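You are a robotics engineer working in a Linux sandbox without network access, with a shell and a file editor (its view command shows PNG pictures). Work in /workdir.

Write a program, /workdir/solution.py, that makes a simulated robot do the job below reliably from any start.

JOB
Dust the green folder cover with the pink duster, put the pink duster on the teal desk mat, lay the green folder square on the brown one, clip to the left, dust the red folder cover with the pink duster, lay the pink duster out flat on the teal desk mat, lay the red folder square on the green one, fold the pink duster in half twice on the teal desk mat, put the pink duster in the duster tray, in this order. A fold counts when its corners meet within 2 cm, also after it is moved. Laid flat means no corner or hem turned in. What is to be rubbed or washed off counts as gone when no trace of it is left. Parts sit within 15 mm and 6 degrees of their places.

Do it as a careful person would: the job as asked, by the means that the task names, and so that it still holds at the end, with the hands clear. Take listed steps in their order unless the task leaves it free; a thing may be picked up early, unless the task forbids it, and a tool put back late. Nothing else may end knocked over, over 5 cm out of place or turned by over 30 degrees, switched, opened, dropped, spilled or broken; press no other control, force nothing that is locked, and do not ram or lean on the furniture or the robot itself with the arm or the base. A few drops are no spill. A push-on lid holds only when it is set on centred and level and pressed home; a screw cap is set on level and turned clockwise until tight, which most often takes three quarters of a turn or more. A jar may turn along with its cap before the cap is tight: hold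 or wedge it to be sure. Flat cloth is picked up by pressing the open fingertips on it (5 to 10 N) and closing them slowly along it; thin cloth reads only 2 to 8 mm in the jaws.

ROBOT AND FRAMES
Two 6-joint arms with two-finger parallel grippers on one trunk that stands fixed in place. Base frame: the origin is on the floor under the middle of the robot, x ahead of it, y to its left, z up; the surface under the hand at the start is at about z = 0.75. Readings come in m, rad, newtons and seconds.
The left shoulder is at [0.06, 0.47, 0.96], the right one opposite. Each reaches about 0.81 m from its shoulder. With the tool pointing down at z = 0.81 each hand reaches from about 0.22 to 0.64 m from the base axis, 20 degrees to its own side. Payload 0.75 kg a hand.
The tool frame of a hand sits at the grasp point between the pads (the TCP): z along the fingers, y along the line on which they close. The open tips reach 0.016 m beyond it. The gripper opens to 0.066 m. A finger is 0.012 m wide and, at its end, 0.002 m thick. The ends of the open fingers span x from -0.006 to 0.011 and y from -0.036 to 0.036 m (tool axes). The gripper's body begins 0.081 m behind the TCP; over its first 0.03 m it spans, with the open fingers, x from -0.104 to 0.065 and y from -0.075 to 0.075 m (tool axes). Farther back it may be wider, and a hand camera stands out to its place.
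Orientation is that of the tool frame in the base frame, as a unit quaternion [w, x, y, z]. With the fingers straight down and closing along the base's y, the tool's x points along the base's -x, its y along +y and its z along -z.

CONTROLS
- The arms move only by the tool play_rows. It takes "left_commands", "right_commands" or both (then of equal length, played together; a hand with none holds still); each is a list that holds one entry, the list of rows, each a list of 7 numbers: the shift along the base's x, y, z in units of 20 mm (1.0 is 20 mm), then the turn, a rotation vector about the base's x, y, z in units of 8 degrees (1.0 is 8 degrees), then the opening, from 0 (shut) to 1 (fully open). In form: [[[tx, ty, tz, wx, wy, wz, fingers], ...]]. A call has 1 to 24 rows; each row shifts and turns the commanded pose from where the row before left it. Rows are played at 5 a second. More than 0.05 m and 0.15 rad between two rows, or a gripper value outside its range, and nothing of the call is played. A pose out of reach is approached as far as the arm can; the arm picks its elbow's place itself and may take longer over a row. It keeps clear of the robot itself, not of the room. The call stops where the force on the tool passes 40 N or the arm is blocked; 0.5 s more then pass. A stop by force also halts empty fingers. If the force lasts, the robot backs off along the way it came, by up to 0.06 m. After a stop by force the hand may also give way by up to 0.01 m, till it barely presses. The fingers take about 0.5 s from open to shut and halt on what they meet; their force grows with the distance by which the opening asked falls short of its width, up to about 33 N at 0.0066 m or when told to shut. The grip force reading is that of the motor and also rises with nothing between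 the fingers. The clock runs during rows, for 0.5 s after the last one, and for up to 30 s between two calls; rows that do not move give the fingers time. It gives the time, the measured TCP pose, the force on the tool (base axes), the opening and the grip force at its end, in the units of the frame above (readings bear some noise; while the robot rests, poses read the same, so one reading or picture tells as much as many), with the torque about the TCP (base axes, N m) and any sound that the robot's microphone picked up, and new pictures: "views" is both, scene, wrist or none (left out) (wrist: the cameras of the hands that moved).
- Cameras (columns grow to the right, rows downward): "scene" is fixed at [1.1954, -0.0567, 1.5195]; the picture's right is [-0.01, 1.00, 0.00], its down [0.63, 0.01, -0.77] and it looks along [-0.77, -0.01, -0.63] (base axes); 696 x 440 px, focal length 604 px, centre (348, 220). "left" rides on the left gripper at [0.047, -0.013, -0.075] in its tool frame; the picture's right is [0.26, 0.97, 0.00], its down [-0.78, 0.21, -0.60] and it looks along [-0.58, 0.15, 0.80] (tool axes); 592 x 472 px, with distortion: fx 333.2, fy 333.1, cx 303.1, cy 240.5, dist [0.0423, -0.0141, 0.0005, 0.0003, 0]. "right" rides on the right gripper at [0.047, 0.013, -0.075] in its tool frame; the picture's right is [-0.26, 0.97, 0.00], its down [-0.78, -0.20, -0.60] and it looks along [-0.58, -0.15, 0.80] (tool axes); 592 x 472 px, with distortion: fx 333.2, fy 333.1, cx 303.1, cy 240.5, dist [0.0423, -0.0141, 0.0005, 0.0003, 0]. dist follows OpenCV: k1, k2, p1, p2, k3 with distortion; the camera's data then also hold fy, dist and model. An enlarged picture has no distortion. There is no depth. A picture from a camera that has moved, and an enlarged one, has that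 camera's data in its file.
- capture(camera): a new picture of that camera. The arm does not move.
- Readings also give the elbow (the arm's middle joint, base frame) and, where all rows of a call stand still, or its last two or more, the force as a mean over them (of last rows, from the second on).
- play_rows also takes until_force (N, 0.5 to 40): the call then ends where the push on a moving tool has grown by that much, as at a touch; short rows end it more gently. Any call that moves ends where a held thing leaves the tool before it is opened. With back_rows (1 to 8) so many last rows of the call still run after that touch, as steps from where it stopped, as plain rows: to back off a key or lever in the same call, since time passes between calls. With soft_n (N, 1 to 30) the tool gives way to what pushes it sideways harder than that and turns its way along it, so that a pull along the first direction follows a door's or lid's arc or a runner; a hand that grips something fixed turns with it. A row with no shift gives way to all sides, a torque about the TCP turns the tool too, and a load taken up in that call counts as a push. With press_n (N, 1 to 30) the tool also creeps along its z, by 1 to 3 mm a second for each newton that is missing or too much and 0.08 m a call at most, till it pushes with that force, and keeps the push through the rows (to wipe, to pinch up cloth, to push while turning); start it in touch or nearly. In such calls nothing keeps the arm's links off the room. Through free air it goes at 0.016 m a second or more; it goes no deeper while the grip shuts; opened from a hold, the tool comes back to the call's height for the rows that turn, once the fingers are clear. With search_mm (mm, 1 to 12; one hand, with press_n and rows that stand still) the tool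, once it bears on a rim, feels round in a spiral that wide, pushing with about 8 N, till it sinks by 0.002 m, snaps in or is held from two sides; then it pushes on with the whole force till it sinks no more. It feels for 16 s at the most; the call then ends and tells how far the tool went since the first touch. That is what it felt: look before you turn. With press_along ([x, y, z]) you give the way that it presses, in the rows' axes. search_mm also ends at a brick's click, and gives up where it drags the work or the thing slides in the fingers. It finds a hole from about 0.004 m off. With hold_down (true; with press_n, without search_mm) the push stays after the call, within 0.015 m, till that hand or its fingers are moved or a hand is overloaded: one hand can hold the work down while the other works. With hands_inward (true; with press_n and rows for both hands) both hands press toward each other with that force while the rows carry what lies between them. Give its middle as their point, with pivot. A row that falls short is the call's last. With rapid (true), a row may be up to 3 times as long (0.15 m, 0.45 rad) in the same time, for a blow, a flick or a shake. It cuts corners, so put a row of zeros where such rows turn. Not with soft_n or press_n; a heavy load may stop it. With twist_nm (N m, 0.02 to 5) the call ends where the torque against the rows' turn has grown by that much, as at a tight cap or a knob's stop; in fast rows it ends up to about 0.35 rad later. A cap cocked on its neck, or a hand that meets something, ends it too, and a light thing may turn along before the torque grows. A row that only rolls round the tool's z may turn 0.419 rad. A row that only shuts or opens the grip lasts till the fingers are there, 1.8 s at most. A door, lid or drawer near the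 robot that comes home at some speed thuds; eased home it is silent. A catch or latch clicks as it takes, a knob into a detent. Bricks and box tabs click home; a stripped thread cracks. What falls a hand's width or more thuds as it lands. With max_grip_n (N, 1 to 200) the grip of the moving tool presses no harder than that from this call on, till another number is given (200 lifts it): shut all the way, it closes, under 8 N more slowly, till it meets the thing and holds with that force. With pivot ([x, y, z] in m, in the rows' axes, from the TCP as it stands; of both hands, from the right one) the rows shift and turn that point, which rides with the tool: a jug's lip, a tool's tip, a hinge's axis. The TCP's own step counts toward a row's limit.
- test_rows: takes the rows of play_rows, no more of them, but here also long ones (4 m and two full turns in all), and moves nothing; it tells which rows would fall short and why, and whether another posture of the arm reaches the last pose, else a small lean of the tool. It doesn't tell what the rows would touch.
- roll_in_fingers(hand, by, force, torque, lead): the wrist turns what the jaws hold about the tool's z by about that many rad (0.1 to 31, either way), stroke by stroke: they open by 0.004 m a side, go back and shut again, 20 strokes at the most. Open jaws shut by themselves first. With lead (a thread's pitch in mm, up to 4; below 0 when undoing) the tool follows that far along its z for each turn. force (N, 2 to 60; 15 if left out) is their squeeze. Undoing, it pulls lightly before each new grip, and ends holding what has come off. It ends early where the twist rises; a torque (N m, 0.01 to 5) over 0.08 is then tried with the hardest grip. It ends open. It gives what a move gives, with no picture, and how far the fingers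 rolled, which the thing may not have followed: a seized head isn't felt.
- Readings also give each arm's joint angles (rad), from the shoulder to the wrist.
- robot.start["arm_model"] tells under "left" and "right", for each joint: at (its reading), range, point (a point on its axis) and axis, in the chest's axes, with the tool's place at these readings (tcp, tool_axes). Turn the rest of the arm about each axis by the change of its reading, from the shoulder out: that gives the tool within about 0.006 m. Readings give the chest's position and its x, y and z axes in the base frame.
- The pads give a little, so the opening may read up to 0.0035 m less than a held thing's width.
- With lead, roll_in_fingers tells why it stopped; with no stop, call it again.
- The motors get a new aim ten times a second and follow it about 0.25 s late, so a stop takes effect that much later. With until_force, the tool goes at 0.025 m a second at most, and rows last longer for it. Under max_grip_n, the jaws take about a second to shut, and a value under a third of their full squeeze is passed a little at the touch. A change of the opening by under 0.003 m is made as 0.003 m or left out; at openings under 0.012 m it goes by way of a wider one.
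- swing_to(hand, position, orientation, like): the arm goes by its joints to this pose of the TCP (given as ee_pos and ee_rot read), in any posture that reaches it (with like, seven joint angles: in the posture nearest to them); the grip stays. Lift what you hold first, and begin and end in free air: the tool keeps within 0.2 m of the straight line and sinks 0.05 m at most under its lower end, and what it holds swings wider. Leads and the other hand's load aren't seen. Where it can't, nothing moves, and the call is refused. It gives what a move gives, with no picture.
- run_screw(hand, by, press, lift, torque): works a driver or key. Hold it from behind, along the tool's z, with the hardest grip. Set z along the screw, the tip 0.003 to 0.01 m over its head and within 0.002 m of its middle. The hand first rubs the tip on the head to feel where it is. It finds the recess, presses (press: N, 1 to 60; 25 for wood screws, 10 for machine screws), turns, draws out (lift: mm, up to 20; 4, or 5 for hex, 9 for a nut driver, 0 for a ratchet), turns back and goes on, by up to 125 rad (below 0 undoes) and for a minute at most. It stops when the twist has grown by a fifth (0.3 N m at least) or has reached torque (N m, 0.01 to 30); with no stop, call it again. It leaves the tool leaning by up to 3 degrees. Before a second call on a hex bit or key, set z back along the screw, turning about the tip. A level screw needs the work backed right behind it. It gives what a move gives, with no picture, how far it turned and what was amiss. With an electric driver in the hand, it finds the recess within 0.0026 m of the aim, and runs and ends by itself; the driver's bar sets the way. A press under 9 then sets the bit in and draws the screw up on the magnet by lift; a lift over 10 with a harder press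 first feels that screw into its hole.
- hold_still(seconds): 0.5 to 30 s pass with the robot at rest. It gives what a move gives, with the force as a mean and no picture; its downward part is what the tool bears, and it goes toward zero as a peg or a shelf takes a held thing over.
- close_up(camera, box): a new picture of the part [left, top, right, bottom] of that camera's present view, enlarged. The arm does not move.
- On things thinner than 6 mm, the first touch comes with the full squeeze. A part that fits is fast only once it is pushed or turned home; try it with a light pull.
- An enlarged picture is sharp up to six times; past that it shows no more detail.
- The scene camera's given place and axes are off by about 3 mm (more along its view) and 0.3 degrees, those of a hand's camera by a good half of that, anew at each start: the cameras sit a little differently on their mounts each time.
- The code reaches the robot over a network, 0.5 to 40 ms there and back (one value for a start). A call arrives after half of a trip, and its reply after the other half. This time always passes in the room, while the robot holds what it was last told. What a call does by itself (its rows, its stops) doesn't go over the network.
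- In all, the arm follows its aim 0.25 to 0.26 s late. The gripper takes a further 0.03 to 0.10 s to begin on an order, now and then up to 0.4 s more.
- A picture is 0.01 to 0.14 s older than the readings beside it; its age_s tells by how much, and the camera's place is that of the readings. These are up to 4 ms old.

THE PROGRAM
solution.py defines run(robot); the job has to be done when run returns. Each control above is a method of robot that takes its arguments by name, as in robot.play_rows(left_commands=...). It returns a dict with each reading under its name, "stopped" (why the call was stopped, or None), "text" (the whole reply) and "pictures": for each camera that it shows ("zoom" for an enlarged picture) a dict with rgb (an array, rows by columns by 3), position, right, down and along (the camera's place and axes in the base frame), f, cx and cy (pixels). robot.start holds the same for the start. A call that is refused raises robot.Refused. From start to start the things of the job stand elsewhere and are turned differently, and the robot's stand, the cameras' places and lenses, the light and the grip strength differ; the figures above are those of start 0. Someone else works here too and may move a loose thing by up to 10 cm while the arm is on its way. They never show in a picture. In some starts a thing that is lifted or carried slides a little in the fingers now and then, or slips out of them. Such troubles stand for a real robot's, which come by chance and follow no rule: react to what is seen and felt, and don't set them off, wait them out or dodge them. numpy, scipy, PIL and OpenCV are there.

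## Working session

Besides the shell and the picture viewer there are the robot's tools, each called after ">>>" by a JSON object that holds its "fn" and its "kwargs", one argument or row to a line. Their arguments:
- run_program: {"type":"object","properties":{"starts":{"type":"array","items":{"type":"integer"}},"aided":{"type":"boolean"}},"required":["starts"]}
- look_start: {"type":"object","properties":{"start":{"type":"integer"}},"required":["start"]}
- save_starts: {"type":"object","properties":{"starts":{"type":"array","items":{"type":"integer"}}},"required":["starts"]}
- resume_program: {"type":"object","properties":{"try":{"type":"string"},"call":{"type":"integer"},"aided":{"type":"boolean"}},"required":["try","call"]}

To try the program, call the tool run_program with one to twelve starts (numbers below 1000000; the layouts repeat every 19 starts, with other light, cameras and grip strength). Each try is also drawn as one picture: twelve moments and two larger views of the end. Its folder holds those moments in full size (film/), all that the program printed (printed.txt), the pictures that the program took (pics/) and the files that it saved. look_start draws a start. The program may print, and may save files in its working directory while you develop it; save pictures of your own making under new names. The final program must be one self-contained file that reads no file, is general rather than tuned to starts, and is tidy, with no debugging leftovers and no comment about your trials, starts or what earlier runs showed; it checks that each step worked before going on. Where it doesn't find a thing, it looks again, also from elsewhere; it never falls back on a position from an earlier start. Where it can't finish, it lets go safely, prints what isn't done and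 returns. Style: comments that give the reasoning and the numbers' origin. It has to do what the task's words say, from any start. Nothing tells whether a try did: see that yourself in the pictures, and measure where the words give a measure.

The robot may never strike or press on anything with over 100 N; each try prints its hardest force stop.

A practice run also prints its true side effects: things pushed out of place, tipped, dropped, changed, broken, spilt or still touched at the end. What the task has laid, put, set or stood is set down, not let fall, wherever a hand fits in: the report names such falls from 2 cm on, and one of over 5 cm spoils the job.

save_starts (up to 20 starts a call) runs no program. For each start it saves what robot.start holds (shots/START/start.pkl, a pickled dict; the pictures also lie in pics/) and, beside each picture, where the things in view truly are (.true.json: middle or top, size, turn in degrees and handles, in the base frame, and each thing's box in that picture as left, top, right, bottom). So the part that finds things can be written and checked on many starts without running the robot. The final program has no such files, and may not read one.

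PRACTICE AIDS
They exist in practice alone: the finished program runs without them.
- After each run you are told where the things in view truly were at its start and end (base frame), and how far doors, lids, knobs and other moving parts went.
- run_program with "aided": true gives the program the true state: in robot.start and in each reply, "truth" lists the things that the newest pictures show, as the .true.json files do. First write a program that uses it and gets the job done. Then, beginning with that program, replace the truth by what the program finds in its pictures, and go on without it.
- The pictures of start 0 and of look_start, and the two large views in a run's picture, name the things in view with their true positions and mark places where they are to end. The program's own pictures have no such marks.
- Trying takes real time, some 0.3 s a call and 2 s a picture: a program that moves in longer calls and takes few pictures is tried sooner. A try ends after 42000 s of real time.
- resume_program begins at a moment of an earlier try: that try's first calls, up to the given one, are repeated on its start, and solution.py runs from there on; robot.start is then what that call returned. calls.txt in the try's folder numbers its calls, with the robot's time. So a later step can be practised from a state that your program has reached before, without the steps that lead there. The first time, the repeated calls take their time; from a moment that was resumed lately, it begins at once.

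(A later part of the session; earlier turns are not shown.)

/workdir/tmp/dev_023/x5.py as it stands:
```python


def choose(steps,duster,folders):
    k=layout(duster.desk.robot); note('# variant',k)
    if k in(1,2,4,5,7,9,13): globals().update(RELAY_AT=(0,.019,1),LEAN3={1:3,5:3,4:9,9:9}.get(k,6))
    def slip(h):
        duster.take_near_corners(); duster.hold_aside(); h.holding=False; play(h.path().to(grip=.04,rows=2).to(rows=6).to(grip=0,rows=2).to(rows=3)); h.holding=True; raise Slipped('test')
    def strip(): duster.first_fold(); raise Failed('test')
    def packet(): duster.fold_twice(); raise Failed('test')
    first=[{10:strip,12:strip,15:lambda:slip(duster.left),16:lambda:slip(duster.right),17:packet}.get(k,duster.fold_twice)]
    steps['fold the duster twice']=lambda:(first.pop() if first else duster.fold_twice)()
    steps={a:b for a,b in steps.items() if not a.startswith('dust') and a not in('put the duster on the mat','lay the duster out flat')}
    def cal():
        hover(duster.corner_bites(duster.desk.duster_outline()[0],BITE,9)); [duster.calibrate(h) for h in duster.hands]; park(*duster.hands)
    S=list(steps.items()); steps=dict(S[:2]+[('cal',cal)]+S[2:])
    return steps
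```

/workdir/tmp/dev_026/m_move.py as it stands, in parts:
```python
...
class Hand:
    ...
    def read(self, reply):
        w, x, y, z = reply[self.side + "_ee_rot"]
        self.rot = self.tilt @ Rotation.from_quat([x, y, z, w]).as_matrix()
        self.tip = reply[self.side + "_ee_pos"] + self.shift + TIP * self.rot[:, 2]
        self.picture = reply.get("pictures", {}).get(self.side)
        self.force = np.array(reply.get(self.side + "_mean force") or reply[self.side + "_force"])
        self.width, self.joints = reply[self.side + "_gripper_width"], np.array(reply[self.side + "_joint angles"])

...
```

```bash
cd /workdir; cat dev/foldsum.py dev/x5.py; cat tmp/s.py; nproc
```

```text
import re,glob,sys,numpy as np
# corners relative to bottom-right (c2) in the strip's axes (ahead, across) for each stage
for f in sorted(glob.glob(f'runs/{sys.argv[1]}_*/trace.txt')):
    t=open(f).read(); L=t.split('### fold the duster twice')
    if len(L)<2: continue
    v=re.search(r'# variant (.*)',t); a=re.findall(r'across \[\s*(\S+)\s+(\S+)\s*\] corner \[(.*)\]',t)
    R=np.eye(2); ref=None
    if a: c=np.array(a[0][:2],float); R=np.array([[c[1],-c[0]],c]); ref=np.array(a[0][2].split(),float)
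    print(f[14:18],v and v[1],'yaw',round(np.degrees(np.arctan2(R[0,1],R[0,0]))))
    for l in '\n'.join(L[1:]).split('\n'):
        m=re.match(r'## (\w+) (\[\[.*\]\])',l)
        if m and m[1] in sys.argv[2].split(','):
            o=np.array([[int(x) for x in r.split()] for r in re.findall(r'\[([-\d ]+)\]',m[2])])
            g=max(np.linalg.norm((a-b)[:2]) for a in o for b in o); Q=np.eye(2) if m[1] in('end','in','wall') else R
            r=lambda d:'%3d %3d'%tuple(np.round(Q@d[:2]))
            if g>100: print(f"  {m[1]:8} L top-bot {r(o[0]-o[3])} R top-bot {r(o[1]-o[2])}")
            else: print(f"  {m[1]:8} c1 {r(o[1]-o[2])} c0 {r(o[0]-o[2])} c3 {r(o[3]-o[2])} gap {g:2.0f} z",*(o[[1,0,3],2]-o[2,2]),'' if ref is None or Q is not R else ' c2 '+r(o[2,:2]-ref))
        elif len(sys.argv)>3 and re.match(sys.argv[3],l) or 'Failed:' in l or 'Blocked:' in l: print('    ',l[:44])


def choose(steps,duster,folders):
    steps={a:b for a,b in steps.items() if not a.startswith('dust') and a not in('put the duster on the mat','lay the duster out flat')}
    def cal():
        hover(duster.corner_bites(duster.desk.duster_outline()[0],BITE,9)); [duster.calibrate(h) for h in duster.hands]; park(*duster.hands)
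    S=list(steps.items()); steps=dict(S[:2]+[('cal',cal)]+S[2:])
    return steps
exec(open('/workdir/dev/lib.py').read())
# usage: s.py cols scale file...
fs=sum([sorted(glob.glob(a)) for a in sys.argv[3:]],[]); print([f.split('/')[1][-4:]+f.split('/')[-1][:12] for f in fs])
sheet([cv2.imread(f)[...,::-1] for f in fs],int(sys.argv[1]),k=float(sys.argv[2]))
2
```

```bash
cd /workdir && awk '/### dust the red/{f=1} /### lay the red/{f=0} f' runs/026_start8035/trace.txt | grep -v " r \[" | cut -c1-150 | tail -150 | grep -v "^pinch\|^hover" | awk '{printf "%s\n",$0}' | sed 's/ ln=[0-9]*//; s/ g=[0-9]*//' | head -150
```

```text
## find from_scene red [491 297 799] -0.8 0.96
## find from_scene teal [502 -87 754] -0.7 1.0
# at scene [362 66] [366 -235] [636 -229] [629 72]
# moved? teal [0 0 0] 1.0
# cal left 92 [0 -6 0] [ 0.7 -0.1  0.1]
# cal right 91 [0 0 0] [-0.2 -0.  -0.1]
# at wrist [366 63] [369 -234]
# off low left [-1 5 51] w 34.1
# off low right [-2 3 61] w 32.1
# off down left [2 0 2] w 31.1
# off down right [1 -1 4] w 32.2
# off shut left [8 -6 0] w 2.5
# off shut right [5 2 6] w 3.1
# off lifted left [10 -1 26] w 2.5
# off lifted right [8 4 42] w 2.7
hold_aside:1079 t=332.1 l [388 38 885] e=[-5 1 -17] F=[0 -3 -5] w=2.5  
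hold_aside:1080 t=335.2 l [185 127 1160] e=[5 -4 -3] F=[4 -10 7] w=2.5  
## find from_scene red [490 297 799] -0.8 0.97
rub:1102 t=339.3 l [516 327 822] e=[-5 0 -2] F=[-11 2 0] w=2.4  
# moved? red [0 0 0] 0.66
rub:1106 t=340.4 l [538 325 803] e=[-3 -2 6] F=[-13 2 9] w=2.5  
rub:1122 t=343.6 l [340 381 805] e=[2 5 3] F=[7 0 -4] w=2.4  
# push 0 0.1 1.1
rub:1122 t=347.4 l [343 383 803] e=[5 6 4] F=[7 -1 0] w=2.4  
# push 0 3.5 -1.4
# moved? red [-4 28 0] 0.24
hold_aside:1079 t=348.8 l [337 382 895] e=[-1 5 -4] F=[1 1 -5] w=2.4  
hold_aside:1080 t=352.3 l [183 129 1162] e=[3 -1 -1] F=[3 -11 7] w=2.4  
## find from_scene red [374 296 799] 12.2 0.9
rub:1102 t=356.3 l [392 337 824] e=[-5 5 0] F=[-6 2 1] w=2.4  
# moved? red [1 0 0] 0.6
rub:1106 t=357.5 l [412 337 803] e=[-4 2 6] F=[-11 0 14] w=2.4  
rub:1122 t=360.6 l [212 343 812] e=[5 5 6] F=[5 -2 -3] w=2.4  
# push 0 1.0 5.5
rub:1122 t=364.3 l [210 343 809] e=[3 5 4] F=[5 -2 -2] w=2.4  
# push 0 1.4 3.5
rub:1122 t=368.1 l [216 341 807] e=[9 3 4] F=[6 -2 -2] w=2.4  
# push 0 1.6 1.7
# moved? red [0 0 0] 0.68
rub:1122 t=370.8 l [508 376 805] e=[-6 -2 2] F=[-10 0 2] w=2.4  
# push 1 2.2 5.0
# moved? red [7 -25 0] 0.42
hold_aside:1079 t=372.2 l [512 378 890] e=[-2 0 -13] F=[0 -1 -4] w=2.4  
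hold_aside:1080 t=375.8 l [186 128 1157] e=[6 -3 -6] F=[5 -10 6] w=2.4  
## find from_scene red [441 281 799] 9.3 0.96
rub:1102 t=379.9 l [459 317 824] e=[-6 1 0] F=[-9 2 1] w=2.4  
# moved? red [0 0 0] 0.69
rub:1106 t=381.1 l [483 320 803] e=[-3 1 6] F=[-11 2 9] w=2.4  
rub:1122 t=384.4 l [579 359 803] e=[-5 2 4] F=[-13 1 4] w=2.4  
# push 0 3.8 1.3
# moved? red [0 0 0] 0.61
rub:1122 t=387.2 l [289 286 804] e=[4 6 2] F=[5 -3 0] w=2.4  
# push 1 3.4 1.2
# moved? red [15 2 0] 0.74
hold_aside:1079 t=388.6 l [282 288 900] e=[-3 8 -2] F=[1 0 -5] w=2.4  
hold_aside:1080 t=391.9 l [184 128 1160] e=[4 -2 -3] F=[4 -10 7] w=2.4  
## find from_scene red [441 281 799] 9.3 0.96
rub:1102 t=395.7 l [465 320 823] e=[-1 4 -1] F=[-8 2 1] w=2.4  
rub:1106 t=396.8 l [483 321 803] e=[-2 2 6] F=[-12 2 9] w=2.4  
rub:1122 t=399.7 l [290 286 804] e=[5 6 3] F=[6 -3 -1] w=2.4  
# push 0 2.6 0.6
rub:1122 t=402.3 l [589 304 804] e=[-4 0 5] F=[-16 4 6] w=2.4  
# push 1 5.2 0.5
rub:1122 t=404.8 l [306 234 804] e=[13 6 4] F=[6 -4 4] w=2.4  
# push 2 7.2 -0.5
rub:1122 t=407.3 l [600 247 804] e=[-2 -5 5] F=[-16 3 8] w=2.4  
# push 3 7.4 0.7
rub:1122 t=409.8 l [310 183 804] e=[9 6 2] F=[5 -5 3] w=2.4  
# push 4 6.4 0.8
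rub:1122 t=413.5 l [301 187 804] e=[-1 11 5] F=[-4 6 5] w=2.4  
# push 5 4.2 1.6
rub:1122 t=418.4 l [610 242 803] e=[4 16 3] F=[-14 8 8] w=2.4  
# push 6 8.0 1.9
rub:1122 t=423.8 l [582 373 802] e=[1 -9 0] F=[12 -5 4] w=2.4  
# push 7 6.0 2.3
rub:1122 t=428.7 l [278 336 805] e=[2 3 4] F=[6 -3 -3] w=2.4  
# push 8 0.5 0.7
rub:1122 t=432.4 l [278 333 803] e=[2 0 4] F=[5 -4 -1] w=2.4  
# push 8 2.2 -1.6
rub:1122 t=436.7 l [301 185 799] e=[-1 8 3] F=[-5 6 0] w=2.4  
# push 9 -0.7 -0.7
rub:1122 t=440.4 l [304 185 798] e=[2 9 4] F=[-4 4 0] w=2.4  
# push 9 -0.7 -3.5
rub:1122 t=444.1 l [302 185 795] e=[0 8 4] F=[-4 5 2] w=2.4  
# push 9 1.3 -6.4
hold_aside:1079 t=445.4 l [304 182 885] e=[2 6 -6] F=[1 0 -5] w=2.4  
hold_aside:1080 t=448.8 l [187 125 1164] e=[7 -5 1] F=[3 -9 8] w=2.4  
## find from_scene red [488 157 799] 39.1 0.97
rub:1102 t=452.7 l [487 202 824] e=[-5 3 0] F=[-10 4 2] w=2.4  
# moved? red [0 0 0] 0.7
rub:1106 t=453.9 l [502 209 804] e=[-6 -3 7] F=[-11 4 9] w=2.4  
rub:1122 t=456.8 l [329 131 804] e=[9 11 3] F=[7 -4 4] w=2.4  
# push 0 7.2 0.6
# moved? red [0 0 0] 0.85
rub:1122 t=459.6 l [572 292 804] e=[-3 -2 4] F=[-15 4 4] w=2.4  
# push 1 5.1 0.7
# moved? red [-2 2 0] 0.55
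rub:1122 t=462.2 l [367 89 804] e=[13 10 3] F=[9 -6 5] w=2.4  
# push 2 7.4 1.6
# moved? red [0 0 0] 0.78
rub:1122 t=464.8 l [607 250 804] e=[-2 -3 4] F=[-16 3 5] w=2.4  
# push 3 6.6 0.9
# moved? red [0 0 0] 0.53
rub:1122 t=467.4 l [386 45 806] e=[-1 7 3] F=[-9 9 2] w=2.4  
# push 4 4.3 2.7
# moved? red [0 0 0] 0.8
rub:1122 t=470.0 l [636 207 803] e=[-6 -4 2] F=[-18 6 4] w=2.4  
# push 5 4.8 1.5
# moved? red [0 1 0] 0.47
rub:1122 t=472.6 l [419 5 798] e=[-1 8 -3] F=[-11 13 2] w=2.4  
# push 6 4.7 1.9
# moved? red [-1 1 0] 0.78
rub:1122 t=476.4 l [422 6 799] e=[3 8 0] F=[-10 13 1] w=2.4  
# push 7 -0.2 1.7
rub:1122 t=480.1 l [422 7 796] e=[2 10 0] F=[-10 14 3] w=2.4  
# push 7 1.6 -0.9
# moved? red [-1 2 0] 0.76
rub:1122 t=485.6 l [661 199 802] e=[2 8 4] F=[0 0 6] w=2.4  
# push 8 4.3 0.9
# moved? red [2 3 0] 0.45
rub:1122 t=490.0 l [561 309 803] e=[2 -5 2] F=[12 -5 3] w=2.4  
# push 9 6.4 1.1
# moved? red [-5 -3 0] 0.55
rub:1122 t=495.0 l [329 122 804] e=[9 2 3] F=[6 -7 3] w=2.4  
# push 10 7.3 0.3
# moved? red [-5 -3 0] 0.82
rub:1122 t=499.4 l [422 9 795] e=[3 12 0] F=[-10 13 2] w=2.4  
# push 11 0.4 -2.0
rub:1122 t=503.2 l [422 5 793] e=[3 8 0] F=[-10 13 2] w=2.4  
# push 11 0.5 -4.3
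rub:1122 t=507.0 l [420 6 791] e=[1 9 0] F=[-9 13 2] w=2.4  
# push 11 0.9 -6.5
# moved? red [-7 -1 0] 0.72
hold_aside:1079 t=508.5 l [419 6 872] e=[0 9 -18] F=[1 0 -4] w=2.4  
hold_aside:1080 t=511.6 l [185 128 1165] e=[5 -3 2] F=[4 -9 6] w=2.4  
## find from_scene red [483 155 799] 40.1 0.98
# dust total med 0.119 hidden 0 low [] changed []
### lay the duster out flat
lay_down:1013 t=514.9 l [659 41 1044] e=[-1 -1 -10] F=[-15 11 -5] w=2.4  
lay_down:1015 t=519.0 l [412 46 794] e=[8 2 1] F=[8 -8 4] w=2.4  
lay_down:1016 t=520.3 l [401 43 792] e=[28 -1 27] F=[11 -9 16] w=2.4  
let_go:919 t=522.4 l [358 56 842] e=[0 12 -12] F=[0 0 -6] w=32.0  
park:703 t=524.9 l [170 222 1024] e=[10 2 4] F=[4 -4 2] w=65.9  
# at laid short=4 filled=1.00 [360 63] [364 -230] [635 -234] [644 66]
```

```bash
cd /workdir && python tmp/s.py 4 0.55 'runs/026_start8035/v02[2-7]_*scene.png' 'runs/026_start8035/v007*.png' 'runs/026_start8035/v008*.png'
```

```text
['8035v022_cover_s', '8035v023_cover_s', '8035v024_cover_s', '8035v025_laid_sc', '8035v026_slid_sc', '8035v027_slid_sc', '8035v007_slid_sc', '8035v008_slid_sc']
```

View /workdir/tmp/a.png

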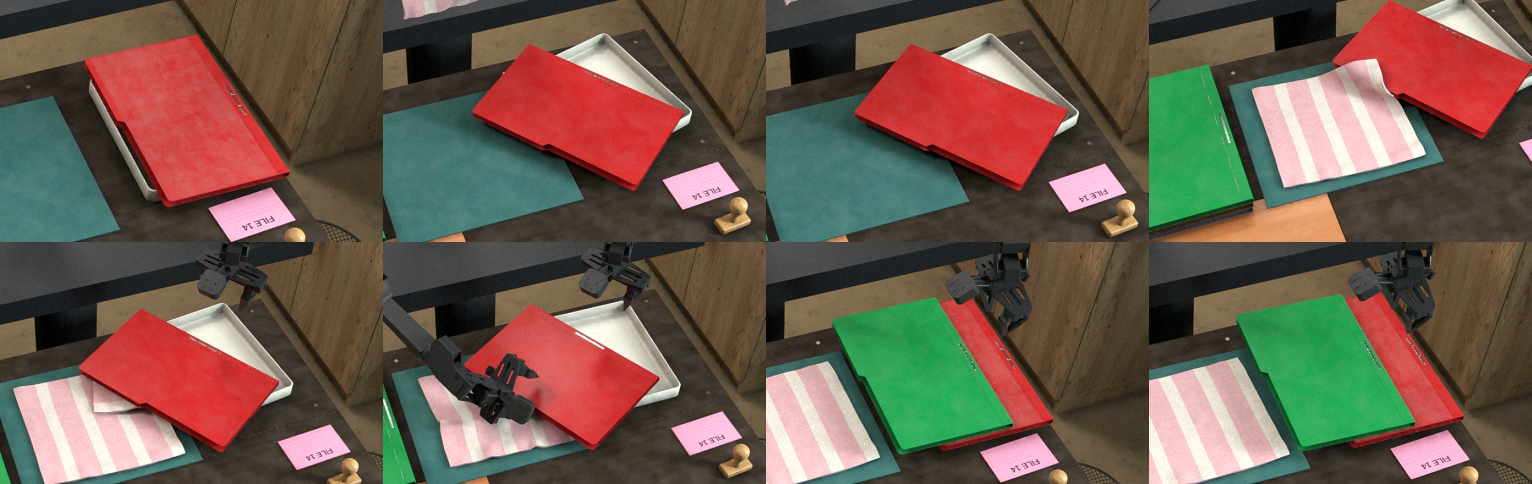

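```bash
cd /workdir && awk '$2>338 && $2<392' runs/026_start8035/calls.txt | tr '\n' ';'; ls runs/026_start8035/pics | grep png | tr '\n' ' ' | cut -c1-2500; echo; for f in runs/02[56]_*/trace.txt; do python - $f <<'EOF'
import sys,re,numpy as np
t=open(sys.argv[1]).read()
for part in t.split('### ')[1:]:
    if not part.startswith('dust the'): continue
    col=part.split()[2]
    P=[(int(a),int(b),float(c)) for a,b,c in re.findall(r'## find \w+ %s \[(-?\d+) (-?\d+) \d+\] (\S+)'%col,part)]
    pu=[float(x) for x in re.findall(r'# push \d+ (\S+)',part)]
    if not P or not pu: continue
    d=np.diff(np.array(P),axis=0)
    print(sys.argv[1][14:18],col[:3],'n',len(pu),'push %.1f max %.1f'%(np.mean(pu),max(pu)),' '.join('(%d,%d,%.0f)'%tuple(x) for x in d if np.hypot(*x[:2])>2.5))
EOF
done
```

```text
227 339.3 s play_rows;228 339.3 s close_up;229 340.4 s play_rows;230 343.6 s play_rows;231 347.4 s play_rows;232 347.4 s close_up;233 348.8 s play_rows;234 352.3 s play_rows;235 352.3 s close_up;236 352.4 s capture;237 352.6 s close_up;238 356.3 s play_rows;239 356.3 s close_up;240 357.5 s play_rows;241 360.6 s play_rows;242 364.3 s play_rows;243 368.1 s play_rows;244 368.1 s close_up;245 370.8 s play_rows;246 370.8 s close_up;247 372.2 s play_rows;248 375.8 s play_rows;249 375.8 s close_up;250 375.9 s capture;251 376.1 s close_up;252 379.9 s play_rows;253 379.9 s close_up;254 381.1 s play_rows;255 384.4 s play_rows;256 384.4 s close_up;257 387.2 s play_rows;258 387.2 s close_up;259 388.6 s play_rows;260 391.9 s play_rows;261 391.9 s close_up;000_left.png 000_right.png 000_scene.png 002_scene.png 003_zoom.png 004_zoom.png 005_scene.png 006_zoom.png 007_zoom.png 008_zoom.png 009_left.png 009_right.png 010_zoom.png 016_left.png 016_right.png 020_zoom.png 021_zoom.png 024_zoom.png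 027_zoom.png 030_zoom.png 032_zoom.png 036_zoom.png 061_zoom.png 062_zoom.png 065_zoom.png 070_zoom.png 072_zoom.png 074_zoom.png 078_zoom.png 100_zoom.png 101_zoom.png 108_zoom.png 109_zoom.png 110_zoom.png 111_scene.png 112_zoom.png 114_zoom.png 129_zoom.png 131_zoom.png 134_zoom.png 149_zoom.png 151_zoom.png 152_zoom.png 153_right.png 154_zoom.png 155_right.png 160_zoom.png 162_zoom.png 166_zoom.png 167_zoom.png 173_zoom.png 177_zoom.png 178_zoom.png 179_zoom.png 180_zoom.png 194_zoom.png 195_zoom.png 196_zoom.png 210_zoom.png 211_zoom.png 212_zoom.png 226_zoom.png 227_zoom.png 228_zoom.png 242_zoom.png 243_zoom.png 244_zoom.png 245_scene.png 246_zoom.png 247_zoom.png 248_zoom.png 249_left.png 249_right.png 250_zoom.png 255_left.png 255_right.png 258_zoom.png 259_zoom.png 262_zoom.png 266_zoom.png 269_zoom.png 270_scene.png 271_zoom.png 273_zoom.png 278_zoom.png 280_zoom.png 284_zoom.png 285_scene.png 286_zoom.png 288_zoom.png 291_zoom.png 293_zoom.png 296_zoom.png 317_zoom.png 318_scene.png 319_zoom.png 320_zoom.png 322_zoom.png 325_zoom.png 327_zoom.png 329_zoom.png 331_zoom.png 333_zoom.png 335_zoom.png 338_zoom.png 341_zoom.png 343_zoom.png 345_zoom.png 347_zoom.png 352_zoom.png 355_zoom.png 356_zoom.png 362_zoom.png 363_zoom.png 364_scene.png 365_zoom.png 367_zoom.png 380_zoom.png 382_zoom.png 384_zoom.png 401_zoom.png 404_zoom.png 405_zoom.png 406_right.png 407_zoom.png 408_right.png 416_scene.png 417_zoom.png 418_zoom.png 419_right.png 420_zoom.png 421_right.png 428_scene.png 429_zoom.png 430_zoom.png 431_right.png 432_zoom.png 433_right.png 

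7011 gre n 24 push 5.1 max 8.8 
7011 red n 26 push 4.0 max 7.3 
7014 gre n 24 push 5.4 max 8.3 
7014 red n 26 push 4.9 max 8.2 
7016 gre n 25 push 5.6 max 9.3 
7016 red n 26 push 4.9 max 8.1 
7017 gre n 26 push 4.9 max 8.4 
7017 red n 18 push 5.1 max 8.9 
7020 gre n 39 push 6.1 max 9.0 
7020 red n 43 push 5.8 max 9.9 
7026 gre n 25 push 5.3 max 9.6 
7026 red n 27 push 5.1 max 7.9 
7027 gre n 25 push 5.3 max 9.0 
7027 red n 32 push 4.9 max 9.7 
7031 gre n 25 push 4.7 max 8.3 
7031 red n 37 push 4.1 max 10.5 (-3,3,1) (-10,3,2) (-11,2,2) (-8,1,2) (75,-83,38)
7040 gre n 24 push 5.6 max 9.0 
7040 red n 26 push 5.1 max 8.5 
7041 gre n 26 push 5.6 max 9.3 
7041 red n 26 push 5.4 max 8.8 
7043 gre n 29 push 5.4 max 10.2 
7043 red n 27 push 5.4 max 8.7 
7048 gre n 26 push 4.7 max 8.3 
7048 red n 29 push 4.9 max 8.9 
8019 gre n 25 push 4.9 max 12.0 
8019 red n 26 push 4.5 max 8.2 
8020 gre n 29 push 4.8 max 9.4 
8020 red n 27 push 4.6 max 9.2 
8021 gre n 27 push 5.1 max 9.1 
8021 red n 27 push 4.5 max 8.5 
8022 gre n 24 push 5.1 max 7.5 
8022 red n 26 push 5.2 max 9.8 
8024 gre n 25 push 5.5 max 9.0 
8024 red n 27 push 5.4 max 8.4 
8025 gre n 25 push 4.6 max 8.4 
8025 red n 26 push 4.2 max 8.4 
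8026 gre n 28 push 4.8 max 8.4 
8026 red n 26 push 5.1 max 9.7 
8027 gre n 25 push 6.0 max 9.7 
8027 red n 28 push 5.2 max 8.5 
8028 gre n 26 push 6.5 max 10.8 
8028 red n 28 push 5.1 max 10.1 
8030 gre n 28 push 5.3 max 10.6 (-1,4,-1)
8030 red n 35 push 4.1 max 10.2 (-11,6,2) (-21,3,4) (87,-28,-6) (-12,6,2)
8032 gre n 26 push 5.8 max 8.6 
8032 red n 29 push 4.8 max 8.8 
8035 gre n 30 push 4.5 max 10.5 
8035 red n 36 push 3.6 max 8.0 (-116,-1,13) (67,-15,-3) (47,-124,30) (-5,-2,1)
```

```bash
cd /workdir && P=runs/026_start8035/pics; python tmp/s.py 3 0.75 $P/262_zoom.png $P/266_zoom.png $P/273_zoom.png $P/278_zoom.png $P/280_zoom.png $P/291_zoom.png; for r in 026_start8030 025_start7031; do awk '/### dust the red/{f=1} /### lay the duster out/{f=0} f' runs/$r/trace.txt | grep -v " r \[" | grep "^rub\|push\|moved\|find" | sed 's/ ln=[0-9]*//; s/ g=[0-9]*//; s/w=[0-9.]*//; s/rub:[0-9]* //; s/## find from_scene//' | tr -s ' ' | head -62 | paste -sd'|' | sed 's/|t=/\nt=/g'; echo; done
```

```text
['8035262_zoom.png', '8035266_zoom.png', '8035273_zoom.png', '8035278_zoom.png', '8035280_zoom.png', '8035291_zoom.png']
 red [483 298 799] 1.6 0.95| teal [487 -86 754] -2.1 1.0|# moved? teal [0 0 0] 1.0| red [483 298 799] 1.6 0.96
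t=284.3 l [505 329 824] e=[-8 1 0] F=[-10 3 2] |# moved? red [0 0 0] 0.68
t=285.6 l [527 328 804] e=[-6 -1 7] F=[-12 3 8] 
t=288.7 l [335 373 805] e=[7 3 4] F=[7 -1 0] |# push 0 3.5 0.0|# moved? red [-1 0 0] 0.64| teal [487 -86 754] -2.1 1.0|# moved? teal [0 0 0] 1.0| red [483 298 799] 1.6 0.97
t=325.9 l [505 330 821] e=[-7 1 -3] F=[-9 2 2] |# moved? red [0 0 0] 0.68
t=327.1 l [530 327 806] e=[-2 -2 9] F=[-13 2 13] 
t=330.6 l [636 350 805] e=[0 -2 4] F=[-18 2 7] |# push 0 5.5 4.7|# moved? red [0 0 0] 0.62
t=333.2 l [339 319 807] e=[10 2 1] F=[7 -2 4] |# push 1 7.6 4.7|# moved? red [5 0 0] 0.73
t=335.9 l [636 295 805] e=[-1 -5 3] F=[-17 3 9] |# push 2 7.8 5.0|# moved? red [0 0 0] 0.54
t=338.7 l [335 267 807] e=[5 2 1] F=[6 -3 -1] |# push 3 3.1 6.0|# moved? red [7 0 0] 0.74
t=341.3 l [632 243 805] e=[-7 -4 2] F=[-16 5 6] |# push 4 5.2 6.2|# moved? red [0 0 0] 0.64
t=343.9 l [338 215 807] e=[7 3 2] F=[7 -5 3] |# push 5 6.4 4.9|# moved? red [0 0 0] 0.78
t=347.8 l [334 223 806] e=[2 10 3] F=[-4 8 9] |# push 6 8.4 5.7|# moved? red [0 0 0] 0.78
t=353.2 l [641 229 805] e=[2 8 0] F=[-4 1 5] |# push 7 5.0 6.4|# moved? red [0 0 0] 0.67
t=357.8 l [631 371 805] e=[-4 -8 -1] F=[-2 -2 4] |# push 8 6.1 6.4|# moved? red [0 0 0] 0.59
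t=362.8 l [328 370 808] e=[1 0 1] F=[7 -3 -3] |# push 9 -0.4 6.7
t=366.6 l [330 372 806] e=[3 2 2] F=[6 -3 2] |# push 9 5.1 4.0|# moved? red [-12 6 0] 0.63| red [472 304 799] 3.4 0.97
t=375.6 l [496 336 824] e=[-4 0 0] F=[-10 2 2] |# moved? red [0 0 0] 0.68
t=376.8 l [520 335 807] e=[0 -2 10] F=[-13 2 13] 
t=381.4 l [316 372 808] e=[3 0 2] F=[5 -4 0] |# push 0 2.8 6.1|# moved? red [-1 0 0] 0.66
t=385.8 l [330 226 808] e=[7 11 4] F=[-6 8 11] |# push 1 10.2 5.9|# moved? red [1 0 0] 0.81| red [472 304 799] 3.4 0.95
t=394.5 l [495 341 823] e=[-5 5 -1] F=[-9 2 1] |# moved? red [0 0 0] 0.65
t=395.7 l [517 337 805] e=[-3 -1 8] F=[-12 2 13] 

 red [442 307 799] 2.9 0.97| teal [488 -83 754] -1.2 0.99|# moved? teal [0 0 0] 0.99| red [442 308 799] 2.9 0.96
t=251.7 l [462 339 824] e=[-8 0 0] F=[-9 1 2] |# moved? red [0 0 0] 0.69
t=252.9 l [485 336 810] e=[-5 -4 13] F=[-10 1 16] 
t=256.2 l [287 378 814] e=[3 1 5] F=[7 -3 0] |# push 0 3.5 7.6|# moved? red [-1 1 0] 0.61
t=258.8 l [586 358 810] e=[-7 -8 6] F=[-14 2 10] |# push 1 9.2 7.5|# moved? red [0 1 0] 0.65
t=261.6 l [289 326 812] e=[3 2 4] F=[6 -3 0] |# push 2 4.4 7.1|# moved? red [1 1 0] 0.64
t=264.3 l [591 308 810] e=[-5 -5 3] F=[-16 4 7] |# push 3 6.2 9.4|# moved? red [0 1 0] 0.56
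t=267.1 l [294 274 811] e=[5 2 3] F=[7 -4 1] |# push 4 4.7 6.9|# moved? red [0 1 0] 0.68
t=269.7 l [592 259 809] e=[-6 -2 1] F=[-17 5 4] |# push 5 3.6 9.6|# moved? red [-1 1 0] 0.44
t=272.3 l [296 217 810] e=[4 -2 3] F=[6 -6 0] |# push 6 3.8 6.9|# moved? red [0 1 0] 0.75
t=276.1 l [291 225 810] e=[-1 6 6] F=[-4 7 6] |# push 7 4.8 6.3|# moved? red [0 1 0] 0.72
t=281.1 l [600 246 809] e=[1 11 3] F=[-14 8 6] |# push 8 6.6 8.6|# moved? red [-1 0 0] 0.49
t=286.1 l [589 379 809] e=[-3 -13 0] F=[11 -4 5] |# push 9 7.1 10.0|# moved? red [-2 2 0] 0.56
t=291.1 l [283 376 811] e=[-1 -1 5] F=[7 -4 -2] |# push 10 0.8 6.4
t=294.9 l [283 372 810] e=[-1 -4 6] F=[5 -4 1] |# push 10 3.7 4.3|# moved? red [-2 4 0] 0.59
t=299.3 l [293 228 808] e=[1 9 6] F=[-4 8 11] |# push 11 10.5 4.8|# moved? red [-2 3 0] 0.7| red [439 311 799] 3.8 0.97
t=307.9 l [459 343 825] e=[-8 0 1] F=[-9 2 2] |# moved? red [0 0 0] 0.72
t=309.0 l [481 340 807] e=[-6 -4 10] F=[-12 2 15] 
t=312.4 l [280 379 810] e=[-1 1 3] F=[7 -2 -2] |# push 0 1.7 6.1|# moved? red [-10 3 0] 0.61| red [429 314 799] 6.1 0.96
t=321.4 l [447 347 826] e=[-9 0 2] F=[-8 2 1] |# moved? red [0 0 0] 0.71
t=322.6 l [468 345 807] e=[-8 -4 10] F=[-12 2 16] 
t=325.9 l [267 374 812] e=[-1 0 4] F=[6 -1 -3] |# push 0 1.2 7.0
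t=329.6 l [269 376 809] e=[2 2 3] F=[7 -2 -1] |# push 0 3.0 5.1|# moved? red [-10 3 0] 0.58| red [418 316 799] 8.6 0.95
```

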